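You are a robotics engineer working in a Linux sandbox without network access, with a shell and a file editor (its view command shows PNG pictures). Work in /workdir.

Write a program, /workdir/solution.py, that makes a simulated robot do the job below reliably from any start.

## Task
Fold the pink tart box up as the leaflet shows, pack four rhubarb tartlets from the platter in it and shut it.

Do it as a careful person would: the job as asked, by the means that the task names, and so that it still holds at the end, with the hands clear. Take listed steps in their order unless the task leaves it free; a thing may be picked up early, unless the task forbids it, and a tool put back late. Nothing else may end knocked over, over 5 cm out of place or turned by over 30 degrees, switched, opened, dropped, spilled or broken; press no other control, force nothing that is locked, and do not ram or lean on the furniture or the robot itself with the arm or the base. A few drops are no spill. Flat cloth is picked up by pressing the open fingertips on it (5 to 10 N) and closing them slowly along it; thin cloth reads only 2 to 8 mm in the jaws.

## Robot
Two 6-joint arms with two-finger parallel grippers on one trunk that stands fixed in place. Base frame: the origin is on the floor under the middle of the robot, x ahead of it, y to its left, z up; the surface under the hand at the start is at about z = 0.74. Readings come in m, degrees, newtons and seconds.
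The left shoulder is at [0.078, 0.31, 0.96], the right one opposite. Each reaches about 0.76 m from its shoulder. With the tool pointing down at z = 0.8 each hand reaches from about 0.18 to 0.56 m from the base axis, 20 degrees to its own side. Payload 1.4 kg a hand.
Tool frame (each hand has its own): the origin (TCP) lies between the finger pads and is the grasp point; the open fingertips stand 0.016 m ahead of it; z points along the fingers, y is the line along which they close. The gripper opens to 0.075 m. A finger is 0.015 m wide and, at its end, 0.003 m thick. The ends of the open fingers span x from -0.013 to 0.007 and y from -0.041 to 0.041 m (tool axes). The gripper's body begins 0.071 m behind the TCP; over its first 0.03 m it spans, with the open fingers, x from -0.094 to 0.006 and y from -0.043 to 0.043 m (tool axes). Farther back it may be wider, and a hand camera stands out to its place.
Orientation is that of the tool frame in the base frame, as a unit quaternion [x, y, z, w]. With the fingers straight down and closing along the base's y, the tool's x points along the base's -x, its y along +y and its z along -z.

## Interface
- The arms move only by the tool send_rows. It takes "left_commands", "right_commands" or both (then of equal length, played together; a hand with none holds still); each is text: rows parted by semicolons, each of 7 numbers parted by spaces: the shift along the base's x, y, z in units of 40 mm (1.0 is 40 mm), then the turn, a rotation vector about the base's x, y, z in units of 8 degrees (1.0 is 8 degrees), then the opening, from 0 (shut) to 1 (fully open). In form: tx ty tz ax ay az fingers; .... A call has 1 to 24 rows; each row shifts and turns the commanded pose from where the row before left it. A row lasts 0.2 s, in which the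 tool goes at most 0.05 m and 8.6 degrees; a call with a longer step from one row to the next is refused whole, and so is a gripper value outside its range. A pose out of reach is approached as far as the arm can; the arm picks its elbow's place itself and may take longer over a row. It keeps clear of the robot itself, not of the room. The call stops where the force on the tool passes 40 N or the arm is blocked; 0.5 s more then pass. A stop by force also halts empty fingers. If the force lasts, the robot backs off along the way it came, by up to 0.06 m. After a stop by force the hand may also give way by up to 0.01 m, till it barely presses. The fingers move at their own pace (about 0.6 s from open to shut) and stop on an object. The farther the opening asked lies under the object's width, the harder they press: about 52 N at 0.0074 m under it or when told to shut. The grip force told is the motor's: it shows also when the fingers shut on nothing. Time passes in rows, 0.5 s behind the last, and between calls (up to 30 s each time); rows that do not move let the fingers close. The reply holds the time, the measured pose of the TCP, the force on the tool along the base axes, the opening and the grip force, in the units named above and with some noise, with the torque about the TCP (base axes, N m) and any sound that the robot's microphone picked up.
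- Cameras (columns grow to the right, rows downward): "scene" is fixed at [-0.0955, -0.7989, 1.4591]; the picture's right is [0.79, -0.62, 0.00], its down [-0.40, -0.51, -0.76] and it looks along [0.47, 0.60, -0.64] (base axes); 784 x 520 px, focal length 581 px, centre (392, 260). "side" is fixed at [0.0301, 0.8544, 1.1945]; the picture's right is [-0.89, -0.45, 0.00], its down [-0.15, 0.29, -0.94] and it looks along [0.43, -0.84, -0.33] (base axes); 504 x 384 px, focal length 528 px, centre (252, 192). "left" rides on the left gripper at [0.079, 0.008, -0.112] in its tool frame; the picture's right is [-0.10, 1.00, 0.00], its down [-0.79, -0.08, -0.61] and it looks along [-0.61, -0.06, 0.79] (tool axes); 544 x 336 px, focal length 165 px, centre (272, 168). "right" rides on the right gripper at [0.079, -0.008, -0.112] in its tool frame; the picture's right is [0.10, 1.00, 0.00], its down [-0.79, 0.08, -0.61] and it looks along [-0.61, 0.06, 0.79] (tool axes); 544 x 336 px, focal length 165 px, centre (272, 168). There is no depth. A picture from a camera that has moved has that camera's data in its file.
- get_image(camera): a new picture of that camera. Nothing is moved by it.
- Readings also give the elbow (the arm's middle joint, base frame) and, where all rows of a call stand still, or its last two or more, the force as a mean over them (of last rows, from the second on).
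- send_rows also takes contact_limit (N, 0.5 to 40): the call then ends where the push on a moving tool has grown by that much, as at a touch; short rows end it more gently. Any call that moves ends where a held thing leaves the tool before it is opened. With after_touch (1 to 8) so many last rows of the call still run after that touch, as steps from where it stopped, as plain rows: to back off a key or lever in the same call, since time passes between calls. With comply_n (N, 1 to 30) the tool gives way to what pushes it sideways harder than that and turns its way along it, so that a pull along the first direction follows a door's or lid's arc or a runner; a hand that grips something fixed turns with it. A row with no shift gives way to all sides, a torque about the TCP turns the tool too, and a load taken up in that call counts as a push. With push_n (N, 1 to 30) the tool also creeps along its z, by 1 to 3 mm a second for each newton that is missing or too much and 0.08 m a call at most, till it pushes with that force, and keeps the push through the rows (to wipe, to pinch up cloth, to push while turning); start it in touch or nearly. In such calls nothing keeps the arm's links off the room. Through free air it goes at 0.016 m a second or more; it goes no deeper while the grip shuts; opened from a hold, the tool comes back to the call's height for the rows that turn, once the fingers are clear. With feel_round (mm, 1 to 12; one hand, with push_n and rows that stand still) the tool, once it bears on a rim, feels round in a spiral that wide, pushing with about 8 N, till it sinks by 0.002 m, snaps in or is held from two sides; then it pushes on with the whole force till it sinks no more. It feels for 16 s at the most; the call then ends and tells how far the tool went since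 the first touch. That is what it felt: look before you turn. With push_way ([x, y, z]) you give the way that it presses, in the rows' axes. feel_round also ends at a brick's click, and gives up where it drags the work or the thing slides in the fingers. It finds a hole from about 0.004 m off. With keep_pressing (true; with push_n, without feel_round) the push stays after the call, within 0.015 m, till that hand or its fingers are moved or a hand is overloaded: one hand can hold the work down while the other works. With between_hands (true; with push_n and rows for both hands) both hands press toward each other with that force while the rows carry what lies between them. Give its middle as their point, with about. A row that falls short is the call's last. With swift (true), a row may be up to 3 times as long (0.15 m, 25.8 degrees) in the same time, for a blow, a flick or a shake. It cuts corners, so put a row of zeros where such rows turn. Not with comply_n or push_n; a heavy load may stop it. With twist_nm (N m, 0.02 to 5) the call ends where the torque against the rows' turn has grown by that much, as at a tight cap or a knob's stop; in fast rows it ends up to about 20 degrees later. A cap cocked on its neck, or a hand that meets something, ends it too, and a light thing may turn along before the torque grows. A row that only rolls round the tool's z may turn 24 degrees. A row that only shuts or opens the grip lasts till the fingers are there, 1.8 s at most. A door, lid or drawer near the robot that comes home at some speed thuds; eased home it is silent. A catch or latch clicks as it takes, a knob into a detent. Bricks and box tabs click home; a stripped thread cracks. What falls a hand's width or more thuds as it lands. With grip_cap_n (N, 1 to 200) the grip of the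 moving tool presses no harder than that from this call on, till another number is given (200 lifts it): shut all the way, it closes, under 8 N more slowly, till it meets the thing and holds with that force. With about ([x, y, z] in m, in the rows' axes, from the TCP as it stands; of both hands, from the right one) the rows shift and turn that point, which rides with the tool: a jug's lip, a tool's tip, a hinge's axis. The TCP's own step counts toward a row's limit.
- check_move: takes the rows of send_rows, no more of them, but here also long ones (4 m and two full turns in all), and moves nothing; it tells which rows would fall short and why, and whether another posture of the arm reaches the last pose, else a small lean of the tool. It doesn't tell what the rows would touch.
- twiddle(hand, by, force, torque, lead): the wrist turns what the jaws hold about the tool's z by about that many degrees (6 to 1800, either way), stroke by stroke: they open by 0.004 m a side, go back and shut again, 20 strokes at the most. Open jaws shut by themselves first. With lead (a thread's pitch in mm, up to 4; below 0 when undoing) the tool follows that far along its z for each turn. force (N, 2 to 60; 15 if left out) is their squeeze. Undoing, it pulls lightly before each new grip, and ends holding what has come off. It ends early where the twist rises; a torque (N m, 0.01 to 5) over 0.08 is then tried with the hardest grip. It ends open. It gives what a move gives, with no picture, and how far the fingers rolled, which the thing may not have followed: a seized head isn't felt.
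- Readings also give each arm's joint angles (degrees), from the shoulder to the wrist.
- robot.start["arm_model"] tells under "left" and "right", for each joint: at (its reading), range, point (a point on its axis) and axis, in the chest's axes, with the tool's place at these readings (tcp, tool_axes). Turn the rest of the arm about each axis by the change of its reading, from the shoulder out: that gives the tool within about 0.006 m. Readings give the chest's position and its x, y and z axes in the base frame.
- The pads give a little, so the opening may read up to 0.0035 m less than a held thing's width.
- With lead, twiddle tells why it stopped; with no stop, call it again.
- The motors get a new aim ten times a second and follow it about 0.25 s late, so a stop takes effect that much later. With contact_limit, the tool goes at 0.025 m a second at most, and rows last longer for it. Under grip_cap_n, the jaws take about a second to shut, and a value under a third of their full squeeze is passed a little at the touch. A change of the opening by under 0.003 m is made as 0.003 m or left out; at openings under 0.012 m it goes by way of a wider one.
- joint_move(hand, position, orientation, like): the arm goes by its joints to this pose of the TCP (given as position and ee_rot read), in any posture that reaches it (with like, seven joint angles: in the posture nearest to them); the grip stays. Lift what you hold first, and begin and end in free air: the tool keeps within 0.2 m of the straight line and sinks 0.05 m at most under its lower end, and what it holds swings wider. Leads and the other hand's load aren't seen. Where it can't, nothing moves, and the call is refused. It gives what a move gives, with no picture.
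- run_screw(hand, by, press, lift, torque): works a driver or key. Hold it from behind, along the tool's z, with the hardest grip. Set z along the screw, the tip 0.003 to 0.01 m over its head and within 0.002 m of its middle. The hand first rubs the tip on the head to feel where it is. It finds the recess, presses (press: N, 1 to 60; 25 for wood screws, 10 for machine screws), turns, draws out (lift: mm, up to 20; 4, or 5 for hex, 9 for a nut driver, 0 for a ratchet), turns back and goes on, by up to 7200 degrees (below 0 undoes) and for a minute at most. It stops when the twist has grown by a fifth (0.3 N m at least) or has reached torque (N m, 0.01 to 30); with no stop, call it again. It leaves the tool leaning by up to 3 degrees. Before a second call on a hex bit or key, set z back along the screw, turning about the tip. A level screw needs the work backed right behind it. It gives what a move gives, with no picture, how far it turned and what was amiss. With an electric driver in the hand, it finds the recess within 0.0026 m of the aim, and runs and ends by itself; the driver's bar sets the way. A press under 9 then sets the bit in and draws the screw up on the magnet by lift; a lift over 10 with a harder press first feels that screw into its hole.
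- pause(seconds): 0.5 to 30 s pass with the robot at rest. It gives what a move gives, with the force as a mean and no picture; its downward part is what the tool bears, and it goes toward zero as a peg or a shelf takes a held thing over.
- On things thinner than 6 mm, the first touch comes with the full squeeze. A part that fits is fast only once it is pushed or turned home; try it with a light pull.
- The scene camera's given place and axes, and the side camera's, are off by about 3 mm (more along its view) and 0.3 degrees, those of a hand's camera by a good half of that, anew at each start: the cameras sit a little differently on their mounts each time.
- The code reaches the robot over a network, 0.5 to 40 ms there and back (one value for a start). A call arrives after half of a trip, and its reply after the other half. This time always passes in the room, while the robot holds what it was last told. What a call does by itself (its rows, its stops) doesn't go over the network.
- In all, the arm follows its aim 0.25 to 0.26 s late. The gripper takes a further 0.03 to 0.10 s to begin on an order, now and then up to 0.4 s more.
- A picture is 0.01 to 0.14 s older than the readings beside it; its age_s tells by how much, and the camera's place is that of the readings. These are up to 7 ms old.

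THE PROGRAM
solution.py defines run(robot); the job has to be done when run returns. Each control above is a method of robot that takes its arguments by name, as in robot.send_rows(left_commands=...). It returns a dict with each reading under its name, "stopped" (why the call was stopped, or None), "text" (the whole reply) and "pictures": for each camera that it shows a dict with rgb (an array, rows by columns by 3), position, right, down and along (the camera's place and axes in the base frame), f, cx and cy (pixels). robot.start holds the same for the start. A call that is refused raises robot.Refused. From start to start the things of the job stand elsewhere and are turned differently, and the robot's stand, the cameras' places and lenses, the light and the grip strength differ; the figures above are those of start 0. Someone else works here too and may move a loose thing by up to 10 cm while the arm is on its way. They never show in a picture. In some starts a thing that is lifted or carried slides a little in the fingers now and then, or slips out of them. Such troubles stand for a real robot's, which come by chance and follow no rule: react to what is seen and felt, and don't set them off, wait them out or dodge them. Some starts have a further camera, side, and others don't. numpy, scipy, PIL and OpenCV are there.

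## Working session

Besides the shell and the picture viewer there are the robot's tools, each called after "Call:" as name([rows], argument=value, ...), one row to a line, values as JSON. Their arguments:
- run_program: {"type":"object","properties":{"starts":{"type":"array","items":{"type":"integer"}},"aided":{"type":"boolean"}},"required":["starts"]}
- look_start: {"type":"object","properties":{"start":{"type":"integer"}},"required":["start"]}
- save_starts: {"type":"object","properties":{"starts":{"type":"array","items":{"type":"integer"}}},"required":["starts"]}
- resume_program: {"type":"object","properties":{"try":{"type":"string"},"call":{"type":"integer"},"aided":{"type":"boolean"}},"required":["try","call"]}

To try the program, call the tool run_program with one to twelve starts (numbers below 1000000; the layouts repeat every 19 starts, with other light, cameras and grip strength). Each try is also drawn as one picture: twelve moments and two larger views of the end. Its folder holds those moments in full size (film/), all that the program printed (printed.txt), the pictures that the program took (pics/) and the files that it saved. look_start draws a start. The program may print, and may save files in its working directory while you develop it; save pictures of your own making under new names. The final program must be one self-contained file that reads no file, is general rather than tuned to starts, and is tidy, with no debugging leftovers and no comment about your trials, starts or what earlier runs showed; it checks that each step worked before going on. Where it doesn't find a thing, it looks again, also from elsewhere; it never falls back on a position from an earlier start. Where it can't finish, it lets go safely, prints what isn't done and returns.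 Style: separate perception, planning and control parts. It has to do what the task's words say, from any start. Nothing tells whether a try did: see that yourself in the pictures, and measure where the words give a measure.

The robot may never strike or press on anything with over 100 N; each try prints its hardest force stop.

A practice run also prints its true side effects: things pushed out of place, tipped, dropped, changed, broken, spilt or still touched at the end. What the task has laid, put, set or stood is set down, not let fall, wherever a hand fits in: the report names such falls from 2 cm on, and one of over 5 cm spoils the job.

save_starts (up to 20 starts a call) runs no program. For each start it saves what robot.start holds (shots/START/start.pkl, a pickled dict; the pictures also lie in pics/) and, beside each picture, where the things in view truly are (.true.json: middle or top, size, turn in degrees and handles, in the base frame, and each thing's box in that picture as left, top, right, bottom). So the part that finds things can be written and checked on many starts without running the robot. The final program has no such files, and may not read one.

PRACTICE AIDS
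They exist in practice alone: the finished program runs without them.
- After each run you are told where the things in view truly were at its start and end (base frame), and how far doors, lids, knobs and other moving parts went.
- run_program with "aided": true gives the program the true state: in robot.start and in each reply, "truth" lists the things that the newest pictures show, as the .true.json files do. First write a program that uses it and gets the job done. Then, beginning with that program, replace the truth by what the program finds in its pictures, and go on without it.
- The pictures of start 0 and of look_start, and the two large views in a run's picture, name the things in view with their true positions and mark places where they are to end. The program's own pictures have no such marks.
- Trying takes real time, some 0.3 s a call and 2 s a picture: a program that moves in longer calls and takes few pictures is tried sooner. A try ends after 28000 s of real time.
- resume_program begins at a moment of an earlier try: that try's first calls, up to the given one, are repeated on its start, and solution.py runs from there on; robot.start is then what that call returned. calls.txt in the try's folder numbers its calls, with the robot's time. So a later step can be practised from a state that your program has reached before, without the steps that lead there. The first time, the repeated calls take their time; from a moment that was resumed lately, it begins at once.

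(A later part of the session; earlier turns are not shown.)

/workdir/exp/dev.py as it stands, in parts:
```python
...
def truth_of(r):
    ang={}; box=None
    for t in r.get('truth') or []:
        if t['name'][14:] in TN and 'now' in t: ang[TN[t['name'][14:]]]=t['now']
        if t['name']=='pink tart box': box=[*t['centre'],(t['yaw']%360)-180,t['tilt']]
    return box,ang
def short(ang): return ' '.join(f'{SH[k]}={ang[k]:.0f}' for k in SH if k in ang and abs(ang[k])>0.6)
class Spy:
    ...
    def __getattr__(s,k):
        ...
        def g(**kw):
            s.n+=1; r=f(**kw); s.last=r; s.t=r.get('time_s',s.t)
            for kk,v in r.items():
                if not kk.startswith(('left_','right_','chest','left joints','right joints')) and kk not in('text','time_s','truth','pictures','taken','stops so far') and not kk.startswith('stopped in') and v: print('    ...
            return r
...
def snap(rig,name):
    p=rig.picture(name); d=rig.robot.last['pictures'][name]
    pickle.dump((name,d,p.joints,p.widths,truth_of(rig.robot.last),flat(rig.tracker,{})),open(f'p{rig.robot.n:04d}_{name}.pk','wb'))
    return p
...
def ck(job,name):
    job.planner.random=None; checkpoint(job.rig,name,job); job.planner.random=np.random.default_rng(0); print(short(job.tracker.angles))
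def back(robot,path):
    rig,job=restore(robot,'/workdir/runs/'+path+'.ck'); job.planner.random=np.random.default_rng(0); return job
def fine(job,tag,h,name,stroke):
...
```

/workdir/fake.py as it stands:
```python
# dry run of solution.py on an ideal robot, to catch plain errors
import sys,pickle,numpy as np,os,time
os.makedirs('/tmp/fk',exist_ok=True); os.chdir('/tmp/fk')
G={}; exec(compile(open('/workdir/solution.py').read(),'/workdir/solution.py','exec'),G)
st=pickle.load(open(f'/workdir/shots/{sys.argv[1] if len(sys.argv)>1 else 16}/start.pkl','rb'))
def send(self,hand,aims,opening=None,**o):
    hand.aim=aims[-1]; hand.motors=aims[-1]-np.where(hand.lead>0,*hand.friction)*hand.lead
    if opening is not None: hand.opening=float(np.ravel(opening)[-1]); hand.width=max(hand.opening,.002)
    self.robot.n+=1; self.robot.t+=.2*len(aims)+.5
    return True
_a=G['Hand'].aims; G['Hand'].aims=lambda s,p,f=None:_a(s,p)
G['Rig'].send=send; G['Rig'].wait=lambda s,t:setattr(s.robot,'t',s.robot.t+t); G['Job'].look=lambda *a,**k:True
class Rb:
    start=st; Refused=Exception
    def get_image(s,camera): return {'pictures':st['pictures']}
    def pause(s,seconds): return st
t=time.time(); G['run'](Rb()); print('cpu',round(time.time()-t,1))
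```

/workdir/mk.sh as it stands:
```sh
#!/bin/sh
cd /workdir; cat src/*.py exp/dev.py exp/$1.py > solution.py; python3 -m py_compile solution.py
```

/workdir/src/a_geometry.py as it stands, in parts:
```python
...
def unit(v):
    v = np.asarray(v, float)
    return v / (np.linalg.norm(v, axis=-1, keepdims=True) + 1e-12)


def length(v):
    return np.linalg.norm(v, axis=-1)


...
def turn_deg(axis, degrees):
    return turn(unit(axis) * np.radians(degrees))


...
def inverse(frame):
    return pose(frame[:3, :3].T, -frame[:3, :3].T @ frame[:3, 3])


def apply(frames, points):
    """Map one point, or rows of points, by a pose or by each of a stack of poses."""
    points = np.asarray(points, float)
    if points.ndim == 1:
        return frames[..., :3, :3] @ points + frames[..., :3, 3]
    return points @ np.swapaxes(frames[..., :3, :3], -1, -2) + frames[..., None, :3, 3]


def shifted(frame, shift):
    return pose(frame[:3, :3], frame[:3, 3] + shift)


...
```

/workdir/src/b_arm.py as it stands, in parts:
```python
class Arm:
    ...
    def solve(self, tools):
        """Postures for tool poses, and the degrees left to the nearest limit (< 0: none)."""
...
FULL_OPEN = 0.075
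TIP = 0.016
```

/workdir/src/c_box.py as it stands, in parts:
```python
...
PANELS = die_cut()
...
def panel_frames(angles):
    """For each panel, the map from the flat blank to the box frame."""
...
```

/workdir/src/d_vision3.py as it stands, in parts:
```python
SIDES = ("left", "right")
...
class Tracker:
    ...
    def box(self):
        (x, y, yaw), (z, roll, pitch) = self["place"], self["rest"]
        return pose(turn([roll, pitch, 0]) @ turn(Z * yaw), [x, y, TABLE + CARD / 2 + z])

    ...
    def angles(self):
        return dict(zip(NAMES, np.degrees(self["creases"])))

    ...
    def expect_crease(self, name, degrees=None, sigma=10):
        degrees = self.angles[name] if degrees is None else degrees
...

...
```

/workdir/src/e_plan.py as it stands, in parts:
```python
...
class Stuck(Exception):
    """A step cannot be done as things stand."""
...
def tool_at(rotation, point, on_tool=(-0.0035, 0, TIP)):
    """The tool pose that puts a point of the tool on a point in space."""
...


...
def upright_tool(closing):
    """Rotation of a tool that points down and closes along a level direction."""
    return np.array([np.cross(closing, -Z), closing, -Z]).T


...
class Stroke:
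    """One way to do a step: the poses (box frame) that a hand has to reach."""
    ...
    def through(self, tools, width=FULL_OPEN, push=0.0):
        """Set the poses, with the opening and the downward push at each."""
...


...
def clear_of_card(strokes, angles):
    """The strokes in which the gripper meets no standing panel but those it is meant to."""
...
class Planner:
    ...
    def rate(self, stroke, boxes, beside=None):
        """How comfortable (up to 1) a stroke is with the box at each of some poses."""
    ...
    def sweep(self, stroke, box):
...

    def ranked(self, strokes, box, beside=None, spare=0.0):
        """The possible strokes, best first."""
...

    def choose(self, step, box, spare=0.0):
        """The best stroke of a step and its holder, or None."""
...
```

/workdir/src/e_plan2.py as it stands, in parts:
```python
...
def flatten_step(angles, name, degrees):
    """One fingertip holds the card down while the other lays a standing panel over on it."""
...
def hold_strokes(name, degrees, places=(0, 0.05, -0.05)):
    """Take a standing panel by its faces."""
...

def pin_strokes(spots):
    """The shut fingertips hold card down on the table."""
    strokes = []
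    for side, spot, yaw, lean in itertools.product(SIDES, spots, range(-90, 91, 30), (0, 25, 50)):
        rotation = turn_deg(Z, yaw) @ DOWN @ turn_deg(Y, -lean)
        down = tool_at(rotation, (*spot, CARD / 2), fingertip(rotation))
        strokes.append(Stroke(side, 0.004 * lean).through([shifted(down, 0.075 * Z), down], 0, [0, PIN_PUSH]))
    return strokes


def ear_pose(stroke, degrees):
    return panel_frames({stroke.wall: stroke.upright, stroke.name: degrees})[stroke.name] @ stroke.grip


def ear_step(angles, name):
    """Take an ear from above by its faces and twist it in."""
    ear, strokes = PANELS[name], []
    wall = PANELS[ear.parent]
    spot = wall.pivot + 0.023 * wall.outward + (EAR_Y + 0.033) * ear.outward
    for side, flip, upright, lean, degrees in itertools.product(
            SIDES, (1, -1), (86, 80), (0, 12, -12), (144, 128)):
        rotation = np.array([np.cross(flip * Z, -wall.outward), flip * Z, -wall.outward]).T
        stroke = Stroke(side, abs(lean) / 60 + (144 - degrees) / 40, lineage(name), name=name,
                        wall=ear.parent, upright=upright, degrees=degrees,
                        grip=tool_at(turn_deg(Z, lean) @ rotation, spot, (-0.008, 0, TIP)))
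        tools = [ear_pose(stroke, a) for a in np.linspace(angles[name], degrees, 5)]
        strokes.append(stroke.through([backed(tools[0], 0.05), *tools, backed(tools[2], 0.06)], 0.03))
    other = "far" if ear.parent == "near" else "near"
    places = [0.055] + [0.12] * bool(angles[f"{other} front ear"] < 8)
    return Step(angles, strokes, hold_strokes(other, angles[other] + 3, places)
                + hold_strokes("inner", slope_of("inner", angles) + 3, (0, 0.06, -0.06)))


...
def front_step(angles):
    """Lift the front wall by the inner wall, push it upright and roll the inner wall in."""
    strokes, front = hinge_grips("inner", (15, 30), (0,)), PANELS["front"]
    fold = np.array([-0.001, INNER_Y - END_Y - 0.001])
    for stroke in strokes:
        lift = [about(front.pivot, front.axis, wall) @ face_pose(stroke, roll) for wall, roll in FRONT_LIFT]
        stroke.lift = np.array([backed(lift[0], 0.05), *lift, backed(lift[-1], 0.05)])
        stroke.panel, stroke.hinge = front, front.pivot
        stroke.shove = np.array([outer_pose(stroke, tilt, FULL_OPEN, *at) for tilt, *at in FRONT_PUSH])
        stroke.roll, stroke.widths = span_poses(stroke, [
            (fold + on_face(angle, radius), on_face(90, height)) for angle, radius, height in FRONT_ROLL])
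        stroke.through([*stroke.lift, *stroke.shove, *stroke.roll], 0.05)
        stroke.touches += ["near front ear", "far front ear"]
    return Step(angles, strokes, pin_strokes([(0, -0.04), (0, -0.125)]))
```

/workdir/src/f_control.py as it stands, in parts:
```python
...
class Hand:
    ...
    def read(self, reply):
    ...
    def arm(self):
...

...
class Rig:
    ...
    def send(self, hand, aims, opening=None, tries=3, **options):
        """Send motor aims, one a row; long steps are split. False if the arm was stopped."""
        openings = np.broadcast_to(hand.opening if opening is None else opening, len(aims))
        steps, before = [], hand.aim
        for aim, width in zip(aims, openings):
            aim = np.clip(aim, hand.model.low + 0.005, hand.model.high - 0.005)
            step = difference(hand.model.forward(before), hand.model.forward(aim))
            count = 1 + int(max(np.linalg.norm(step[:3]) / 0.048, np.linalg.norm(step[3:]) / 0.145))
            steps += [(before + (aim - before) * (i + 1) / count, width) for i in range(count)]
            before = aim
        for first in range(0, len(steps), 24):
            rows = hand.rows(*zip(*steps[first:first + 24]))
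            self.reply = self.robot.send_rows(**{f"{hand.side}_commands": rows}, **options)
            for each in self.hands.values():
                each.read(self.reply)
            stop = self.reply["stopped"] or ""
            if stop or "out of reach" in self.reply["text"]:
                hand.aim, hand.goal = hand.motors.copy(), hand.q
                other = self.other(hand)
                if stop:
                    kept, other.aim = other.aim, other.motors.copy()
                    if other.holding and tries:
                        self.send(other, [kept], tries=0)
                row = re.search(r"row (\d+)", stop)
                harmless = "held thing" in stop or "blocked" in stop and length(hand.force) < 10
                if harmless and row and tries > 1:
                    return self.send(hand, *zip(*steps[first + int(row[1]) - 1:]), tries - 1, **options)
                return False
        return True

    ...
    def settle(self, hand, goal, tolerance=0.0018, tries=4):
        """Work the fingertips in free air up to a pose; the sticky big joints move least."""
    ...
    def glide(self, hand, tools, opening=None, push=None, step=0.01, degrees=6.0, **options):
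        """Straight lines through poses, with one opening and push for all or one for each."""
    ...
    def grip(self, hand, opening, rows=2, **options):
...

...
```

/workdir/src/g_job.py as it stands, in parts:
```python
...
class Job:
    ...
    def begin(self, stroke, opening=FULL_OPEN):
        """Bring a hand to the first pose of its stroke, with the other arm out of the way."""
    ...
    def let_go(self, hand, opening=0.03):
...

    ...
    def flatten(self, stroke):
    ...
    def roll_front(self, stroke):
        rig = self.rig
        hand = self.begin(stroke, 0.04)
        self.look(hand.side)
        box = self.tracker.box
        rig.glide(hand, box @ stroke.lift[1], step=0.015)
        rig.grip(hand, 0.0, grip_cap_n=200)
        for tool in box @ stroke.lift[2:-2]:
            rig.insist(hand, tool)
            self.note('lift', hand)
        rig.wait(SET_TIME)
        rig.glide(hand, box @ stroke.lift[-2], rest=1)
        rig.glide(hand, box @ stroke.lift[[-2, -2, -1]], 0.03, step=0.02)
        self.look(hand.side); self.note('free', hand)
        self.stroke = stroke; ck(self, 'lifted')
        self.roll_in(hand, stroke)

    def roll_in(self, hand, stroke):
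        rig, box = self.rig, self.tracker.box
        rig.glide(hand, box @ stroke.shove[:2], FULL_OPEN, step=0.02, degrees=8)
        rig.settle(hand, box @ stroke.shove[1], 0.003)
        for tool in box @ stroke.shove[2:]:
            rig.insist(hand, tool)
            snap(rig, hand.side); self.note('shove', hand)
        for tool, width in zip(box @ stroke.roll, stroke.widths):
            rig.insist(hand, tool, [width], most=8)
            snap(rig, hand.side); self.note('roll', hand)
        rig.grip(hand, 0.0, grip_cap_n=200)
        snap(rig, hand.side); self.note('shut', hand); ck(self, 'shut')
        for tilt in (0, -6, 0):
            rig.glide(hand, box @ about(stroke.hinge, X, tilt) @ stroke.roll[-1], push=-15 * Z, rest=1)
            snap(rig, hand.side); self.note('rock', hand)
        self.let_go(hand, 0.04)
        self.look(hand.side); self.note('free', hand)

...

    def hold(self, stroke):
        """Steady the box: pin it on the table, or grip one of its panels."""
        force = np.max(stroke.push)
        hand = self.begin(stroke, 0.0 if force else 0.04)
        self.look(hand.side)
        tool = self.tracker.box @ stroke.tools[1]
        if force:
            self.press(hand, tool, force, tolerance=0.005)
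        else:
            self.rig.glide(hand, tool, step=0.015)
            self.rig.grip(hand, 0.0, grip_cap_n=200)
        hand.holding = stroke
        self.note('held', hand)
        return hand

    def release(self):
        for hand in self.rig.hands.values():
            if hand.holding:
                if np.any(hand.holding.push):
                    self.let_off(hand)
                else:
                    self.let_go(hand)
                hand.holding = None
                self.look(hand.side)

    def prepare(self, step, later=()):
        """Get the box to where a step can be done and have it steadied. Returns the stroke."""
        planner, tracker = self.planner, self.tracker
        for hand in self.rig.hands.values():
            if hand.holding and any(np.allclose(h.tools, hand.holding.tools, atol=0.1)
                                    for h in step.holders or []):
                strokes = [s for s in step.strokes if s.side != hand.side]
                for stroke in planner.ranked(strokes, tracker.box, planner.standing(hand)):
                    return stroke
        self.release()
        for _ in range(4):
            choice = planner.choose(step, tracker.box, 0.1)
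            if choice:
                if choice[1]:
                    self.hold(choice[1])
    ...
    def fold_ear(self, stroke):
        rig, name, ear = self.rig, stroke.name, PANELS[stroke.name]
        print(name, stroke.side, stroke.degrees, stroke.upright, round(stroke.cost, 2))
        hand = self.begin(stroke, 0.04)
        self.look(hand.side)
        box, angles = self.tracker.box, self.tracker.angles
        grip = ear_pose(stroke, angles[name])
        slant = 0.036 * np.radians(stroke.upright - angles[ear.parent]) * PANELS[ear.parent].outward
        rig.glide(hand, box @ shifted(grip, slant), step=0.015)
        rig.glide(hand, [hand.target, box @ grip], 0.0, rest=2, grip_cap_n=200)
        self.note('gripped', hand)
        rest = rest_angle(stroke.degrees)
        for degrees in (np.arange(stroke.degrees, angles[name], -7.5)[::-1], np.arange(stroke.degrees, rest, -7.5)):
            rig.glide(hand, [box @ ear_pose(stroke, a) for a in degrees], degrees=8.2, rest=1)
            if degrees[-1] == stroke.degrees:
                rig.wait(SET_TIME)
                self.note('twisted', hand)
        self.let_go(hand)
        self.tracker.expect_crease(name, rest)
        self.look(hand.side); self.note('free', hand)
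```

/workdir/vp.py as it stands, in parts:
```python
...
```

```bash
cd /workdir; python3 - <<'E'
s=open('src/e_plan2.py').read()
s=s.replace("np.linspace(angles[name], degrees, 5)]","np.linspace(max(angles[name], -12), degrees, 5)]")
open('src/e_plan2.py','w').write(s)
s=open('src/g_job.py').read()
s=s.replace("grip = ear_pose(stroke, angles[name])","grip = stroke.tools[1]").replace("np.arange(stroke.degrees, angles[name], -7.5)","np.arange(stroke.degrees, max(angles[name], -12), -7.5)")
old=s[s.index("        for tool in box @ stroke.shove[2:]:"):s.index("        rig.grip(hand, 0.0, grip_cap_n=200)\n        snap(")]
new='''        inward = -box[:3, 1]
        rig.glide(hand, box @ stroke.shove[2:], push=4 * inward + np.outer([2, 3, 2, 0], Z), step=0.006, rest=1)
        snap(rig, hand.side); self.note('shove', hand); ck(self, 'shoved')
        for tool, width, down in zip(box @ stroke.roll, stroke.widths, (0, 2, 3, 3, 3)):
            rig.glide(hand, tool, [width], 4 * inward - down * Z, step=0.005, degrees=4, rest=1)
            snap(rig, hand.side); self.note('roll', hand)
'''
s=s.replace(old,new); open('src/g_job.py','w').write(s)
s=open('src/f_control.py').read()
s=s.replace('''                harmless = "held thing" in stop or "blocked" in stop and length(hand.force) < 10
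                if harmless and row and tries > 1:
                    return self.send(hand, *zip(*steps[first + int(row[1]) - 1:]), tries - 1, **options)
''','''                if row and tries > 1 and "force" not in stop:
                    left = steps[first + int(row[1]) - ("held thing" in stop):]
                    return bool(left) and self.send(hand, *zip(*left), tries - 1, **options)
''')
open('src/f_control.py','w').write(s)
s=open('exp/dev.py').read()
s=s.replace("; print(short(job.tracker.angles))\ndef back","\ndef back").replace("print('   !',s.n,kk[:40],str(v)[:110])","print('   !',s.n,kk[:30],str(v).replace('stopped in ','')[:60])")
open('exp/dev.py','w').write(s)
E
cat > exp/e21.py <<'E'
def run(robot):
    job=back(robot,'052_start16/sides'); A=lambda: job.tracker.angles
    job.flatten(job.prepare(flatten_step(A(),'flap',174)))
    E=['near back ear','far back ear','far front ear','near front ear']
    for k,n in enumerate(E):
        job.fold_ear(job.prepare(ear_step(A(),n),(ear_step(A(),m) for m in E[k+1:])))
    job.release(); ck(job,'ears'); print(short(A()))
    job.roll_front(job.prepare(front_step(A()))); job.release(); ck(job,'rolled')
E
./mk.sh e21 && python3 fake.py | tail -2
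```

```text
CHECKPOINT rolled call 326 t 204.4000000000001
cpu 18.8
```

Call:
resume_program(try="runs/052_start16", call=226, aided=true)

```text
start 16: the program ran to its end; ended at 647 s after 135 calls; force stops 2, the hardest at 56 N; side effects: none; picture: runs/053_start16/film.png
truly, at the start (base frame, m): pink tart box middle [0.365, -0.046, 0.741], turned -169.0 degrees; rhubarb tartlet middle [0.386, 0.232, 0.76], turned -79.0 degrees; pink tart box inside top [0.365, -0.047, 0.743], turned -169.0 degrees; rhubarb tartlet middle [0.37, 0.319, 0.76], turned -42.0 degrees; rhubarb tartlet middle [0.294, 0.215, 0.76], turned -5.0 degrees; rhubarb tartlet middle [0.278, 0.302, 0.76], turned 32.0 degrees; pink tart box right front ear middle [0.233, 0.049, 0.741], turned to -0.0 degrees (shut 90.0, open 0.0); pink tart box front wall middle [0.343, 0.069, 0.741], turned to -0.0 degrees (shut 90.0, open 0.0); pink tart box wall top middle [0.338, 0.097, 0.741], turned to -0.0 degrees (shut 90.0, open 0.0); pink tart box inner wall middle [0.333, 0.124, 0.741], turned to 0.0 degrees (shut 90.0, open 0.0); pink tart box right side middle [0.255, -0.066, 0.741], turned to 0.0 degrees (shut 90.0, open 0.0); platter middle [0.332, 0.267, 0.744], turned 101.0 degrees; pink tart box left front ear middle [0.453, 0.09, 0.741], turned to -0.0 degrees (shut 90.0, open 0.0); pink tart box left side middle [0.474, -0.025, 0.741], turned to 0.0 degrees (shut 90.0, open 0.0); pink tart box right back ear middle [0.276, -0.18, 0.741], turned to 0.0 degrees (shut 90.0, open 0.0); pink tart box back wall middle [0.386, -0.161, 0.741], turned to -0.0 degrees (shut 90.0, open 0.0)
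truly, at the end (base frame, m): pink tart box middle [0.389, -0.083, 0.742], turned -165.0 degrees; rhubarb tartlet middle [0.386, 0.232, 0.76], turned -79.0 degrees; pink tart box inside top [0.39, -0.084, 0.743], turned -165.0 degrees; rhubarb tartlet middle [0.37, 0.319, 0.76], turned -42.0 degrees; rhubarb tartlet middle [0.294, 0.215, 0.76], turned -5.0 degrees; rhubarb tartlet middle [0.278, 0.302, 0.76], turned 32.0 degrees; pink tart box inner wall middle [0.361, 0.027, 0.806], turned to 70.4 degrees (shut 90.0, open 0.0); pink tart box wall top middle [0.357, 0.038, 0.783], turned to 2.6 degrees (shut 90.0, open 0.0); pink tart box front wall middle [0.362, 0.021, 0.761], turned to 51.2 degrees (shut 90.0, open 0.0); pink tart box right back ear middle [0.354, -0.188, 0.769], turned to 80.8 degrees (shut 90.0, open 0.0); pink tart box right front ear middle [0.308, -0.009, 0.769], turned to 83.1 degrees (shut 90.0, open 0.0); pink tart box right side middle [0.304, -0.105, 0.767], turned to 84.8 degrees (shut 90.0, open 0.0); pink tart box left front ear middle [0.424, 0.021, 0.769], turned to 83.1 degrees (shut 90.0, open 0.0); pink tart box left back ear middle [0.474, -0.161, 0.769], turned to 71.5 degrees (shut 90.0, open 0.0); pink tart box back wall middle [0.419, -0.196, 0.742], turned to 0.0 degrees (shut 90.0, open 0.0); pink tart box left side middle [0.475, -0.06, 0.767], turned to 84.7 degrees (shut 90.0, open 0.0)
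truly, parts that move: pink tart box right front ear turns from 90 (shut) to 0 (open) degrees: -0 at the start, -60.2 to 136.7 on the way, 83.1 at the end; pink tart box front wall turns from 90 (shut) to 0 (open) degrees: -0 at the start, -3.2 to 91.2 on the way, 51.2 at the end; pink tart box wall top turns from 90 (shut) to 0 (open) degrees: -0 at the start, -0 to 5.4 on the way, 2.6 at the end; pink tart box inner wall turns from 90 (shut) to 0 (open) degrees: 0 at the start, 0 to 121.1 on the way, 70.4 at the end; pink tart box right side turns from 90 (shut) to 0 (open) degrees: 0 at the start, 0 to 155.2 on the way, 84.8 at the end; pink tart box left front ear turns from 90 (shut) to 0 (open) degrees: -0 at the start, -22.5 to 126.6 on the way, 83.1 at the end; pink tart box left side turns from 90 (shut) to 0 (open) degrees: 0 at the start, 0 to 144.9 on the way, 84.7 at the end; pink tart box right back ear turns from 90 (shut) to 0 (open) degrees: 0 at the start, -60.2 to 144 on the way, 80.8 at the end
9.9 F0,1,-1 g0 b-1,0,0 NB=83 bk=0
far back ear right 144 86 0.0
L0.2 267 gripped 89,-123,11 t1.6 w2.0 F3,2,-3 g59 b-2,0,0 fr=-2 F=89
269 twisted 43,-69,20 t-7.5 w2.9 F-1,-3,-2 g59 b-17,4,-5 FB=125 F=73
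L0.6 272 free 55,-82,85 t-1.6 w30.4 F0,0,0 g0 b-1,0,1 FB=72 fr=-0
L0.6 L0.5    ! 277 stopped row 5 (right hand): the force on the tool passed its limit a
278 held -81,70,50 t3.7 w1.7 F0,1,0 g59 b11,13,0 N=81 in=63
far front ear left 128 80 0.4
L0.0 282 gripped 95,127,23 t-10.6 w2.0 F4,-2,0 g59 b0,1,1 F=79
284 twisted 59,66,29 t6.3 w2.0 F2,-3,-1 g59 b-1,1,1 FF=127
L0.5 287 free 66,90,97 t-3.3 w29.9 F0,-1,-1 g0 b-1,-2,0 FF=72
L0.5 goal [ 0.4  -0.09] 16 2 s
   ! 293 right hand out of reach, appro row 1 (row 1: the arm would meet the robot's body; short by 
293 clasped -100,9,21 t-1.5 w2.3 F0,0,2 g59 b-15,1,0 N=92
294 carried -87,13,18 t-3.9 w2.3 F-4,0,8 g59 b-2,7,1
L0.6 L0.5 300 held 44,158,29 t-23.4 w2.3 F-1,1,2 g59 b-1,-2,1 NB=81
near front ear right 144 86 0.2
L0.5 305 gripped -97,119,16 t-6.1 w2.0 F2,0,-2 g59 b-3,-1,1 NF=-11 in=66 fr=-2 N=83
307 twisted -78,66,19 t1.1 w2.3 F1,2,-2 g59 b-17,-1,-2 NF=137 N=85
L0.5 310 free -81,88,86 t-1.3 w29.9 F0,0,-1 g0 b-4,-1,1 NF=79 fr=-0
L0.6 CHECKPOINT ears call 312 t 593.5
N=85 F=79 in=63 flap=99 NF=79 NB=81 FF=72 FB=72 NW=91 FW=90
L0.5 321 held -5,-40,1 t-1.1 w0.0 F1,0,25 g45 b-1,0,0 in=63
L0.3 327 lift -2,148,39 t-4.6 w2.0 F-3,2,-2 g59 b0,2,0 in=68 top=4 fr=14
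329 lift -2,139,54 t2.8 w2.0 F-5,3,-3 g59 b0,2,0 in=60 fr=29
330 lift -1,132,63 t4.7 w2.0 F-5,3,-3 g59 b0,2,0 in=51 fr=41
L0.3 334 free 1,153,96 t-10.3 w29.9 F0,0,-1 g0 b0,2,0 in=59 top=2 fr=20
CHECKPOINT lifted call 334 t 619.9
338 shove 7,74,61 t-51.0 w74.8 F0,3,1 g2 b0,2,0 fr=79 FF=86 NF=88 N=82 F=76
CHECKPOINT shoved call 338 t 627.4
340 roll 5,74,58 t-50.1 w56.0 F-3,5,2 g1 b0,2,0 fr=90 FF=91 NF=90
342 roll 3,71,51 t-34.4 w49.0 F-2,5,2 g1 b0,2,0 top=4 in=75 NF=96 FF=94
344 roll 4,72,48 t-20.5 w39.7 F-4,7,8 g2 b0,1,0 in=86 F=78
346 roll 4,75,49 t-10.9 w29.3 F-4,9,11 g10 b0,1,0 in=94 NF=94
348 roll 4,81,49 t-8.2 w16.8 F-4,8,11 g13 b0,1,0 in=104 FF=91 NF=92 F=81
350 shut 4,83,49 t-7.5 w11.0 F-3,8,14 g59 b0,1,0 in=117 NF=90 F=82
CHECKPOINT shut call 350 t 638.8
352 rock 2,85,46 t-6.9 w10.4 F0,4,22 g59 b0,1,0 in=119
354 rock 0,88,44 t-11.6 w9.3 F0,2,24 g59 b0,1,0 top=2 in=121
356 rock 2,86,47 t-7.9 w9.0 F-2,6,22 g59 b0,1,0 top=5
L0.3 358 free 0,91,93 t-6.1 w40.0 F-1,0,-1 g0 b-2,-1,0 in=70 top=3 N=85 fr=51 NF=83 F=85 FF=83
L0.4 CHECKPOINT rolled call 361 t 646.7
```

```bash
cd /workdir && cut -c1-170 runs/053_start16/printed.txt | head -14; python3 vp.py 53 346 350 354
```

```text
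L0.6 235 planted -8,-307,2 t-6.5 w74.5 F2,-2,28 g0 b0,0,-1
238 ploughed -6,-280,0 t-13.9 w16.5 F1,4,28 g0 b0,0,-1 flap=169
L0.6 242 free -14,-307,74 t-15.6 w75.1 F0,0,-2 g0 b-1,-1,0 flap=99
goal [ 0.34 -0.06] 16 14 s
246 clasped -105,-2,13 t0.5 w2.0 F-2,0,0 g59 b-19,-2,1
247 carried -87,0,12 t3.6 w2.0 F0,-7,14 g59 b-1,-1,0 N=94
L0.6 L0.6 254 held 57,157,23 t-23.1 w2.0 F0,2,6 g59 b0,-1,1 in=66 N=91
near back ear right 144 86 0.2
L0.6 258 gripped -94,-117,18 t3.5 w2.0 F1,1,-2 g59 b-4,0,1 NB=-12 bk=-2 N=86
260 twisted -75,-64,19 t-6.1 w2.0 F2,1,-2 g58 b-6,0,0 NB=144 N=83
L0.5 263 free -53,-86,88 t-1.8 w29.9 F0,1,-1 g0 b-1,0,0 NB=83 bk=0
far back ear right 144 86 0.0
L0.2 267 gripped 89,-123,11 t1.6 w2.0 F3,2,-3 g59 b-2,0,0 fr=-2 F=89
269 twisted 43,-69,20 t-7.5 w2.9 F-1,-3,-2 g59 b-17,4,-5 FB=125 F=73
```

View /workdir/v/a.png

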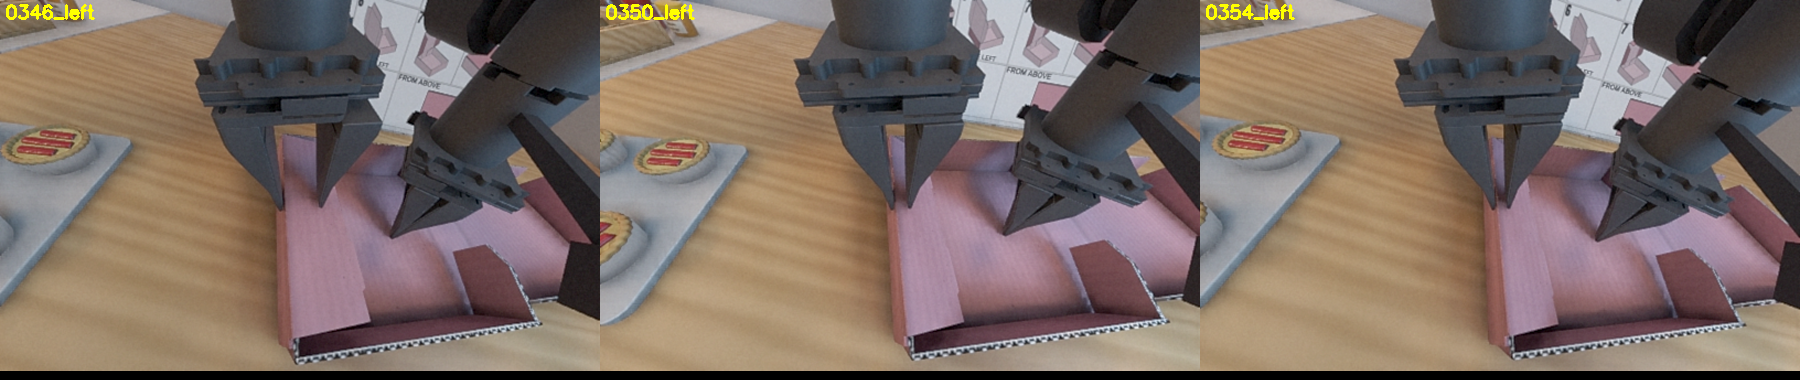

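```bash
cd /workdir; cat > exp/e24.py <<'E'
def saddle_strokes():
    S=[]
    for side,lean in itertools.product(SIDES,(28,)):
        R=turn_deg(X,lean)@np.array([Y,X,-Z]).T
        down=tool_at(R,(0,-0.094,0.048),(-0.04,0,-0.016))
        S.append(Stroke(side).through([shifted(down,0.06*Z),down],FULL_OPEN,[0,16]))
    return S
def run(robot):
    job=back(robot,'048_start16/ears'); A=lambda: job.tracker.angles; rig=job.rig
    st=saddle_strokes()[1]; print(job.planner.rate(st,job.tracker.box[None]), np.degrees(rig.hands['right'].arm.solve(job.tracker.box@st.tools)[0]).round())
    hand=job.begin(st); job.look(hand.side); box=job.tracker.box
    T=lambda dz: box@shifted(st.tools[1],dz*Z)
    rig.glide(hand,T(0.025)); rig.settle(hand,T(0.025),0.0025)
    for dz,w,f in ((18,75,0),(12,75,0),(8,72,1),(4,68,1),(0,64,1),(-4,60,1),(-8,60,1),(-8,60,8),(-8,60,16)):
        rig.glide(hand,T(dz/1e3),w/1e3,-f*Z,rest=1); job.seen={k:v for k,v in job.seen.items() if k not in('near','far')}
        if dz in (12,0) or f==16: snap(rig,hand.side)
        job.note(str(dz),hand,'z',round(apply(inverse(box)@hand.pose,(-0.04,0,-0.016))[2]*1e3))
    snap(rig,'scene'); hand.holding=st; ck(job,'saddle')
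E
./mk.sh e24 && python3 fake.py | head -3
```

```text
[1.] [[-3. 39. 94. 58. 64. 70.]
 [-3. 46. 97. 48. 64. 70.]]
273 18 0,-47,54 t0.1 w75.0 F0,0,-1 g0 b z 65
```

Call:
resume_program(try="runs/048_start16", call=270, aided=true)

```text
start 16: the program ran to its end; ended at 536 s after 16 calls; force stops 0; side effects: pie box right back ear is still touched; pie box left back ear is still touched; picture: runs/054_start16/film.png
truly, at the start (base frame, m): pink tart box middle [0.365, -0.046, 0.741], turned -169.0 degrees; rhubarb tartlet middle [0.386, 0.232, 0.76], turned -79.0 degrees; pink tart box inside top [0.365, -0.047, 0.743], turned -169.0 degrees; rhubarb tartlet middle [0.37, 0.319, 0.76], turned -42.0 degrees; rhubarb tartlet middle [0.294, 0.215, 0.76], turned -5.0 degrees; rhubarb tartlet middle [0.278, 0.302, 0.76], turned 32.0 degrees; pink tart box right front ear middle [0.233, 0.049, 0.741], turned to -0.0 degrees (shut 90.0, open 0.0); pink tart box front wall middle [0.343, 0.069, 0.741], turned to -0.0 degrees (shut 90.0, open 0.0); pink tart box wall top middle [0.338, 0.097, 0.741], turned to -0.0 degrees (shut 90.0, open 0.0); pink tart box inner wall middle [0.333, 0.124, 0.741], turned to 0.0 degrees (shut 90.0, open 0.0); pink tart box right side middle [0.255, -0.066, 0.741], turned to 0.0 degrees (shut 90.0, open 0.0); platter middle [0.332, 0.267, 0.744], turned 101.0 degrees; pink tart box left front ear middle [0.453, 0.09, 0.741], turned to -0.0 degrees (shut 90.0, open 0.0); pink tart box left side middle [0.474, -0.025, 0.741], turned to 0.0 degrees (shut 90.0, open 0.0); pink tart box right back ear middle [0.276, -0.18, 0.741], turned to 0.0 degrees (shut 90.0, open 0.0); pink tart box back wall middle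 [0.386, -0.161, 0.741], turned to -0.0 degrees (shut 90.0, open 0.0)
truly, at the end (base frame, m): pink tart box middle [0.397, -0.155, 0.745], turned -165.0 degrees; rhubarb tartlet middle [0.386, 0.232, 0.76], turned -79.0 degrees; pink tart box inside top [0.397, -0.157, 0.747], turned -165.0 degrees; rhubarb tartlet middle [0.37, 0.319, 0.76], turned -42.0 degrees; rhubarb tartlet middle [0.294, 0.215, 0.76], turned -5.0 degrees; rhubarb tartlet middle [0.278, 0.302, 0.76], turned 32.0 degrees; pink tart box back wall middle [0.428, -0.268, 0.741], turned to 2.4 degrees (shut 90.0, open 0.0); pink tart box right back ear middle [0.364, -0.273, 0.766], turned to 56.7 degrees (shut 90.0, open 0.0); pink tart box left back ear middle [0.485, -0.24, 0.766], turned to 56.0 degrees (shut 90.0, open 0.0); pink tart box inner wall middle [0.355, -0.003, 0.774], turned to 63.0 degrees (shut 90.0, open 0.0); pink tart box right side middle [0.314, -0.179, 0.77], turned to 91.0 degrees (shut 90.0, open 0.0); pink tart box left side middle [0.48, -0.133, 0.77], turned to 91.0 degrees (shut 90.0, open 0.0); pink tart box left front ear middle [0.427, -0.052, 0.774], turned to 81.9 degrees (shut 90.0, open 0.0); pink tart box wall top middle [0.358, -0.015, 0.751], turned to 1.5 degrees (shut 90.0, open 0.0); pink tart box front wall middle [0.366, -0.043, 0.75], turned to 0.0 degrees (shut 90.0, open 0.0); pink tart box lid middle [0.458, -0.375, 0.741], turned to 0.0 degrees (shut 90.0, open 0.0)
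truly, parts that move: pink tart box right front ear turns from 90 (shut) to 0 (open) degrees: -0 at the start, -1.3 to 140.6 on the way, 80.9 at the end; pink tart box front wall turns from 90 (shut) to 0 (open) degrees: -0 at the start, -1.4 to 0.8 on the way, 0 at the end; pink tart box wall top turns from 90 (shut) to 0 (open) degrees: -0 at the start, -0 to 2.8 on the way, 1.5 at the end; pink tart box inner wall turns from 90 (shut) to 0 (open) degrees: 0 at the start, 0 to 67.1 on the way, 63 at the end; pink tart box right side turns from 90 (shut) to 0 (open) degrees: 0 at the start, 0 to 91.5 on the way, 91 at the end; pink tart box left front ear turns from 90 (shut) to 0 (open) degrees: -0 at the start, -1.2 to 143 on the way, 81.9 at the end; pink tart box left side turns from 90 (shut) to 0 (open) degrees: 0 at the start, 0 to 91 on the way, 91 at the end; pink tart box right back ear turns from 90 (shut) to 0 (open) degrees: 0 at the start, -1.3 to 142.8 on the way, 56.7 at the end
[1.] [[-3. 39. 94. 58. 64. 70.]
 [-3. 46. 97. 48. 64. 70.]]
L0.2 274 18 1,-46,56 t0.3 w75.1 F0,0,1 g0 b-2,0,0 F=77 in=63 N=79 z 67
276 12 1,-46,49 t0.2 w75.1 F0,0,-1 g0 b-2,0,0 F=77 N=79 z 61
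277 8 -1,-47,41 t-0.5 w71.9 F0,0,1 g0 b-2,0,0 N=79 F=77 z 53
278 4 0,-47,38 t-0.4 w67.9 F0,1,1 g0 b-2,0,0 F=77 N=79 z 49
280 0 0,-47,35 t-0.2 w64.1 F0,0,3 g0 b-2,0,0 F=77 N=79 z 46
281 -4 0,-47,33 t-0.2 w59.7 F0,0,4 g0 b-2,0,0 F=78 N=79 z 45
282 -8 0,-47,33 t-0.1 w59.7 F0,-1,6 g0 b-2,0,0 F=78 N=79 z 44
283 -8 0,-49,31 t-0.2 w59.2 F0,0,9 g0 b-2,0,0 FB=79 NB=80 F=79 N=80 z 43
285 -8 -1,-64,16 t-0.7 w59.7 F0,-2,13 g0 b-2,4,0 tilt2 bk=2 NB=57 FB=56 N=91 F=91 z 32
CHECKPOINT saddle call 286 t 535.9
```

```bash
cd /workdir && python3 vp.py 54 275-299
```

```text
(no output)
```

View /workdir/v/a.png

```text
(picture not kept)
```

```bash
cd /workdir; cat > exp/e24.py <<'E'
def straddle_strokes(angles):
    first,second=sorted(('near','far'),key=angles.get)
    def spot(wall,deg,m):
        n=wall+' back ear'; s=PANELS[wall].outward
        return apply(panel_frames({wall:deg,n:angles[n]})[n],(0.1255+0.475*m)*s-(0.1447-m)*Y)-0.003*s
    a=spot(first,91,0.006); 
    m=max(m for m in np.arange(-0.01,0.02,0.0005) if length(spot(second,angles[second],m)-a)<FULL_OPEN); print('m',m)
    m=(m+0.006)/2; a=spot(first,91,m); b=spot(second,angles[second],m)
    a0=spot(first,angles[first],m+0.004)
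    pairs=[(a0+0.01*Z,None),(a0,None),(a,None),(a,b),(a,spot(second,91,m))]
    S=[]
    for side,flip in itertools.product(SIDES,(1,-1)):
        tools=[];widths=[]
        for p,q in pairs:
            q=p+FULL_OPEN*unit(b+0.012*Z-p) if q is None else q
            c=flip*unit(q-p); x=unit(np.cross(c,-Z))
            tools.append(tool_at(np.array([x,c,np.cross(x,c)]).T,(p+q)/2)); widths.append(length(q-p))
        S.append(Stroke(side).through([shifted(tools[0],0.05*Z),*tools],[FULL_OPEN,*widths],[0]*5+[20]))
    return S
def run(robot):
    job=back(robot,'048_start16/ears'); A=lambda: job.tracker.angles; rig=job.rig
    step=front_step(A()); step.holders=straddle_strokes(A()); fr,st=job.planner.choose(step,job.tracker.box); print(st.side,st.tools[0][:3,0])
    hand=job.begin(st); job.look(hand.side); box=job.tracker.box; T=box@st.tools
    rig.glide(hand,T[1]); rig.settle(hand,T[1]); job.note('above',hand)
    for k,f in ((2,1),(3,2),(4,2),(5,3),(5,10),(5,20)):
        rig.glide(hand,T[k],[st.width[k]],-f*Z,step=0.004,rest=1)
        if k in (3,) or f==20: snap(rig,hand.side)
        job.note(str(k),hand,(apply(st.tools[k],(-.0035,0,TIP))*1e3).round())
    hand.holding=st; job.stroke=fr; ck(job,'saddle')
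    if min(truth_of(rig.robot.last)[1].get(k,90) for k in ('near','far'))>87:
        job.roll_front(fr); job.release(); ck(job,'rolled')
E
./mk.sh e24 && python3 fake.py | head -9
```

```text
m 0.004500000000000013
right [ 0.0027 -1.      0.    ]
276 above 14,-91,60 t-1.1 w75.0 F0,0,-1 g0 b
277 2 10,-98,56 t6.3 w75.0 F0,0,-1 g0 b [ 11. -95.  57.]
279 3 -4,-98,51 t16.7 w75.0 F0,0,-1 g0 b [ -4. -96.  51.]
280 4 -4,-97,45 t7.6 w74.8 F0,0,-1 g0 b [ -5. -96.  46.]
281 5 1,-97,40 t-0.2 w64.2 F0,0,-1 g0 b [  0. -96.  41.]
282 5 1,-97,40 t-0.2 w64.2 F0,0,-1 g0 b [  0. -96.  41.]
284 5 1,-97,40 t-0.2 w64.2 F0,0,-1 g0 b [  0. -96.  41.]
```

Call:
resume_program(try="runs/048_start16", call=270, aided=true)

```text
start 16: the program ran to its end; ended at 537 s after 13 calls; force stops 0; side effects: pie box right back ear is still touched; picture: runs/055_start16/film.png
truly, at the start (base frame, m): pink tart box middle [0.365, -0.046, 0.741], turned -169.0 degrees; rhubarb tartlet middle [0.386, 0.232, 0.76], turned -79.0 degrees; pink tart box inside top [0.365, -0.047, 0.743], turned -169.0 degrees; rhubarb tartlet middle [0.37, 0.319, 0.76], turned -42.0 degrees; rhubarb tartlet middle [0.294, 0.215, 0.76], turned -5.0 degrees; rhubarb tartlet middle [0.278, 0.302, 0.76], turned 32.0 degrees; pink tart box right front ear middle [0.233, 0.049, 0.741], turned to -0.0 degrees (shut 90.0, open 0.0); pink tart box front wall middle [0.343, 0.069, 0.741], turned to -0.0 degrees (shut 90.0, open 0.0); pink tart box wall top middle [0.338, 0.097, 0.741], turned to -0.0 degrees (shut 90.0, open 0.0); pink tart box inner wall middle [0.333, 0.124, 0.741], turned to 0.0 degrees (shut 90.0, open 0.0); pink tart box right side middle [0.255, -0.066, 0.741], turned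 to 0.0 degrees (shut 90.0, open 0.0); platter middle [0.332, 0.267, 0.744], turned 101.0 degrees; pink tart box left front ear middle [0.453, 0.09, 0.741], turned to -0.0 degrees (shut 90.0, open 0.0); pink tart box left side middle [0.474, -0.025, 0.741], turned to 0.0 degrees (shut 90.0, open 0.0); pink tart box right back ear middle [0.276, -0.18, 0.741], turned to 0.0 degrees (shut 90.0, open 0.0); pink tart box back wall middle [0.386, -0.161, 0.741], turned to -0.0 degrees (shut 90.0, open 0.0)
truly, at the end (base frame, m): pink tart box middle [0.396, -0.159, 0.742], turned -165.0 degrees; rhubarb tartlet middle [0.386, 0.232, 0.76], turned -79.0 degrees; pink tart box inside top [0.396, -0.161, 0.743], turned -165.0 degrees; rhubarb tartlet middle [0.37, 0.319, 0.76], turned -42.0 degrees; rhubarb tartlet middle [0.294, 0.215, 0.76], turned -5.0 degrees; rhubarb tartlet middle [0.278, 0.302, 0.76], turned 32.0 degrees; pink tart box back wall middle [0.427, -0.272, 0.741], turned to 0.1 degrees (shut 90.0, open 0.0); pink tart box right back ear middle [0.364, -0.264, 0.765], turned to 81.8 degrees (shut 90.0, open 0.0); pink tart box left back ear middle [0.484, -0.233, 0.772], turned to 78.0 degrees (shut 90.0, open 0.0); pink tart box inner wall middle [0.353, -0.006, 0.764], turned to 63.0 degrees (shut 90.0, open 0.0); pink tart box left front ear middle [0.433, -0.053, 0.773], turned to 81.9 degrees (shut 90.0, open 0.0); pink tart box right side middle [0.313, -0.182, 0.767], turned to 92.1 degrees (shut 90.0, open 0.0); pink tart box left side middle [0.484, -0.135, 0.766], turned to 77.1 degrees (shut 90.0, open 0.0); pink tart box wall top middle [0.357, -0.02, 0.742], turned to 1.5 degrees (shut 90.0, open 0.0); pink tart box lid middle [0.456, -0.379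, 0.741], turned to -0.0 degrees (shut 90.0, open 0.0); pink tart box front wall middle [0.364, -0.047, 0.742], turned to -0.3 degrees (shut 90.0, open 0.0)
truly, parts that move: pink tart box right front ear turns from 90 (shut) to 0 (open) degrees: -0 at the start, -0 to 80.9 on the way, 80.9 at the end; pink tart box front wall turns from 90 (shut) to 0 (open) degrees: -0 at the start, -0.3 to -0 on the way, -0.3 at the end; pink tart box wall top turns from 90 (shut) to 0 (open) degrees: -0 at the start, -0 to 1.5 on the way, 1.5 at the end; pink tart box inner wall turns from 90 (shut) to 0 (open) degrees: 0 at the start, 0 to 63.1 on the way, 63 at the end; pink tart box right side turns from 90 (shut) to 0 (open) degrees: 0 at the start, 0 to 92.1 on the way, 92.1 at the end; pink tart box left front ear turns from 90 (shut) to 0 (open) degrees: -0 at the start, -0 to 81.9 on the way, 81.9 at the end; pink tart box left side turns from 90 (shut) to 0 (open) degrees: 0 at the start, 0 to 92 on the way, 77.1 at the end; pink tart box right back ear turns from 90 (shut) to 0 (open) degrees: 0 at the start, 0 to 81.8 on the way, 81.8 at the end
m 0.004500000000000013
right [ 0.0027 -1.      0.    ]
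L0.4 275 above 11,-95,62 t-0.3 w75.1 F0,0,0 g0 b-1,0,0 in=63
276 2 11,-95,55 t6.0 w75.1 F-2,1,1 g0 b2,0,1 FB=79 [ 11. -95.  57.]
278 3 -1,-96,50 t15.6 w75.1 F-3,0,3 g0 b2,0,1 F=92 [ -4. -96.  51.]
279 4 -6,-95,45 t8.5 w74.8 F3,1,2 g0 b1,0,1 F=89 [ -5. -96.  46.]
280 5 -1,-95,38 t0.5 w64.1 F3,1,0 g0 b-3,0,0 N=92 F=77 [  0. -96.  41.]
281 5 -2,-94,37 t0.7 w63.8 F1,2,6 g0 b-3,0,0 [  0. -96.  41.]
283 5 -2,-94,36 t0.9 w63.8 F4,0,16 g0 b-3,0,0 [  0. -96.  41.]
CHECKPOINT saddle call 283 t 536.8
```

```bash
cd /workdir; python3 - <<'E'
s=open('src/e_plan2.py').read()
old=s[s.index("def pin_strokes(spots):"):s.index("def ear_pose(")]
new='''def ear_seat(wall, degrees, angles):
    """The spot on a back ear's upper edge on which a fingertip holds its side wall."""
    ear = f"{wall} back ear"
    return apply(panel_frames({wall: degrees, ear: angles[ear]})[ear], 0.13 * PANELS[wall].outward - 0.135 * Y)


def straddle_strokes(angles):
    """The open fingertips stand on both back ears, which keeps both side walls upright."""
    near, far = (ear_seat(wall, 92, angles) for wall in ("near", "far"))
    strokes = []
    for side, flip, lean in itertools.product(SIDES, (1, -1), (0, 15)):
        rotation = turn_deg(X, lean) @ upright_tool(flip * unit((far - near) * (1, 1, 0)))
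        down = tool_at(rotation, (near + far) / 2)
        strokes.append(Stroke(side, lean / 60, ["near back ear", "far back ear"]).through(
            [shifted(down, 0.06 * Z), down], FULL_OPEN, [0, 18]))
    return strokes


'''
s=s.replace(old,new).replace("pin_strokes([(0, -0.04), (0, -0.125)])","straddle_strokes(angles)")
open('src/e_plan2.py','w').write(s)
s=open('src/g_job.py').read()
old=s[s.index("    def hold(self, stroke):"):s.index("    def release(self):")]
new='''    def hold(self, stroke):
        """Steady the box by one of its panels, or by standing on its back ears."""
        if stroke.push.any():
            return self.square_up(stroke)
        hand = self.begin(stroke, 0.04)
        self.look(hand.side)
        self.rig.glide(hand, self.tracker.box @ stroke.tools[1], step=0.015)
        self.rig.grip(hand, 0.0, grip_cap_n=200)
        hand.holding = stroke
        self.note('held', hand)
        return hand

    def square_up(self, stroke):
        """One hand holds a side wall upright till the other stands on both back ears."""
        rig, planner, tracker = self.rig, self.planner, self.tracker
        grips = [s for wall in ("near", "far") for s in hold_strokes(wall, 91, (0.04, 0)) if s.side != stroke.side]
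        grips = planner.ranked(clear_of_card(grips, tracker.angles), tracker.box, planner.sweep(stroke, tracker.box))
        if not grips:
            raise Stuck("no hand reaches a side wall")
        helper = self.hold(grips[0])
        tracker.expect_crease(grips[0].name, 90, 2)
        hand = self.begin(stroke)
        self.look(hand.side)
        box, angles, loose = tracker.box, tracker.angles, "near" if grips[0].name == "far" else "far"
        tools = [box @ shifted(stroke.tools[1], ear_seat(loose, a, angles) - ear_seat(loose, 92, angles))
                 for a in np.linspace(angles[loose], 92, 4)]
        rig.glide(hand, shifted(tools[0], 0.008 * Z), step=0.015)
        rig.settle(hand, shifted(tools[0], 0.007 * Z), 0.0025)
        rig.glide(hand, tools, push=-2 * Z, step=0.005, rest=1)
        self.note('on ears', hand)
        rig.glide(hand, [hand.pose] * 2, push=np.outer((0.5, 1), -stroke.push[1] * Z))
        hand.holding = stroke
        self.note('squared', hand)
        self.let_go(helper)
        helper.holding = None
        self.look(helper.side); self.note('free', helper)
        return hand

'''
s=s.replace(old,new); open('src/g_job.py','w').write(s)
E
cat > exp/e24.py <<'E'
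def run(robot):
    job=back(robot,'048_start16/ears'); A=lambda: job.tracker.angles; rig=job.rig
    fr=job.prepare(front_step(A())); print(short(A()))
    if min(truth_of(rig.robot.last)[1].get(k,90) for k in ('near','far'))>87:
        job.roll_front(fr); job.release(); ck(job,'rolled')
E
./mk.sh e24 && python3 fake.py | head -9
```

```text
Traceback (most recent call last):
  File "/workdir/fake.py", line 17, in <module>
    t=time.time(); G['run'](Rb()); print('cpu',round(time.time()-t,1))
                   ~~~~~~~~^^^^^^
  File "/workdir/solution.py", line 1650, in run
    fr=job.prepare(front_step(A())); print(short(A()))
  File "/workdir/solution.py", line 1521, in prepare
    self.hold(choice[1])
    ~~~~~~~~~^^^^^^^^^^^
  File "/workdir/solution.py", line 1462, in hold
    return self.square_up(stroke)
           ~~~~~~~~~~~~~~^^^^^^^^
  File "/workdir/solution.py", line 1477, in square_up
    raise Stuck("no hand reaches a side wall")
Stuck: no hand reaches a side wall
```

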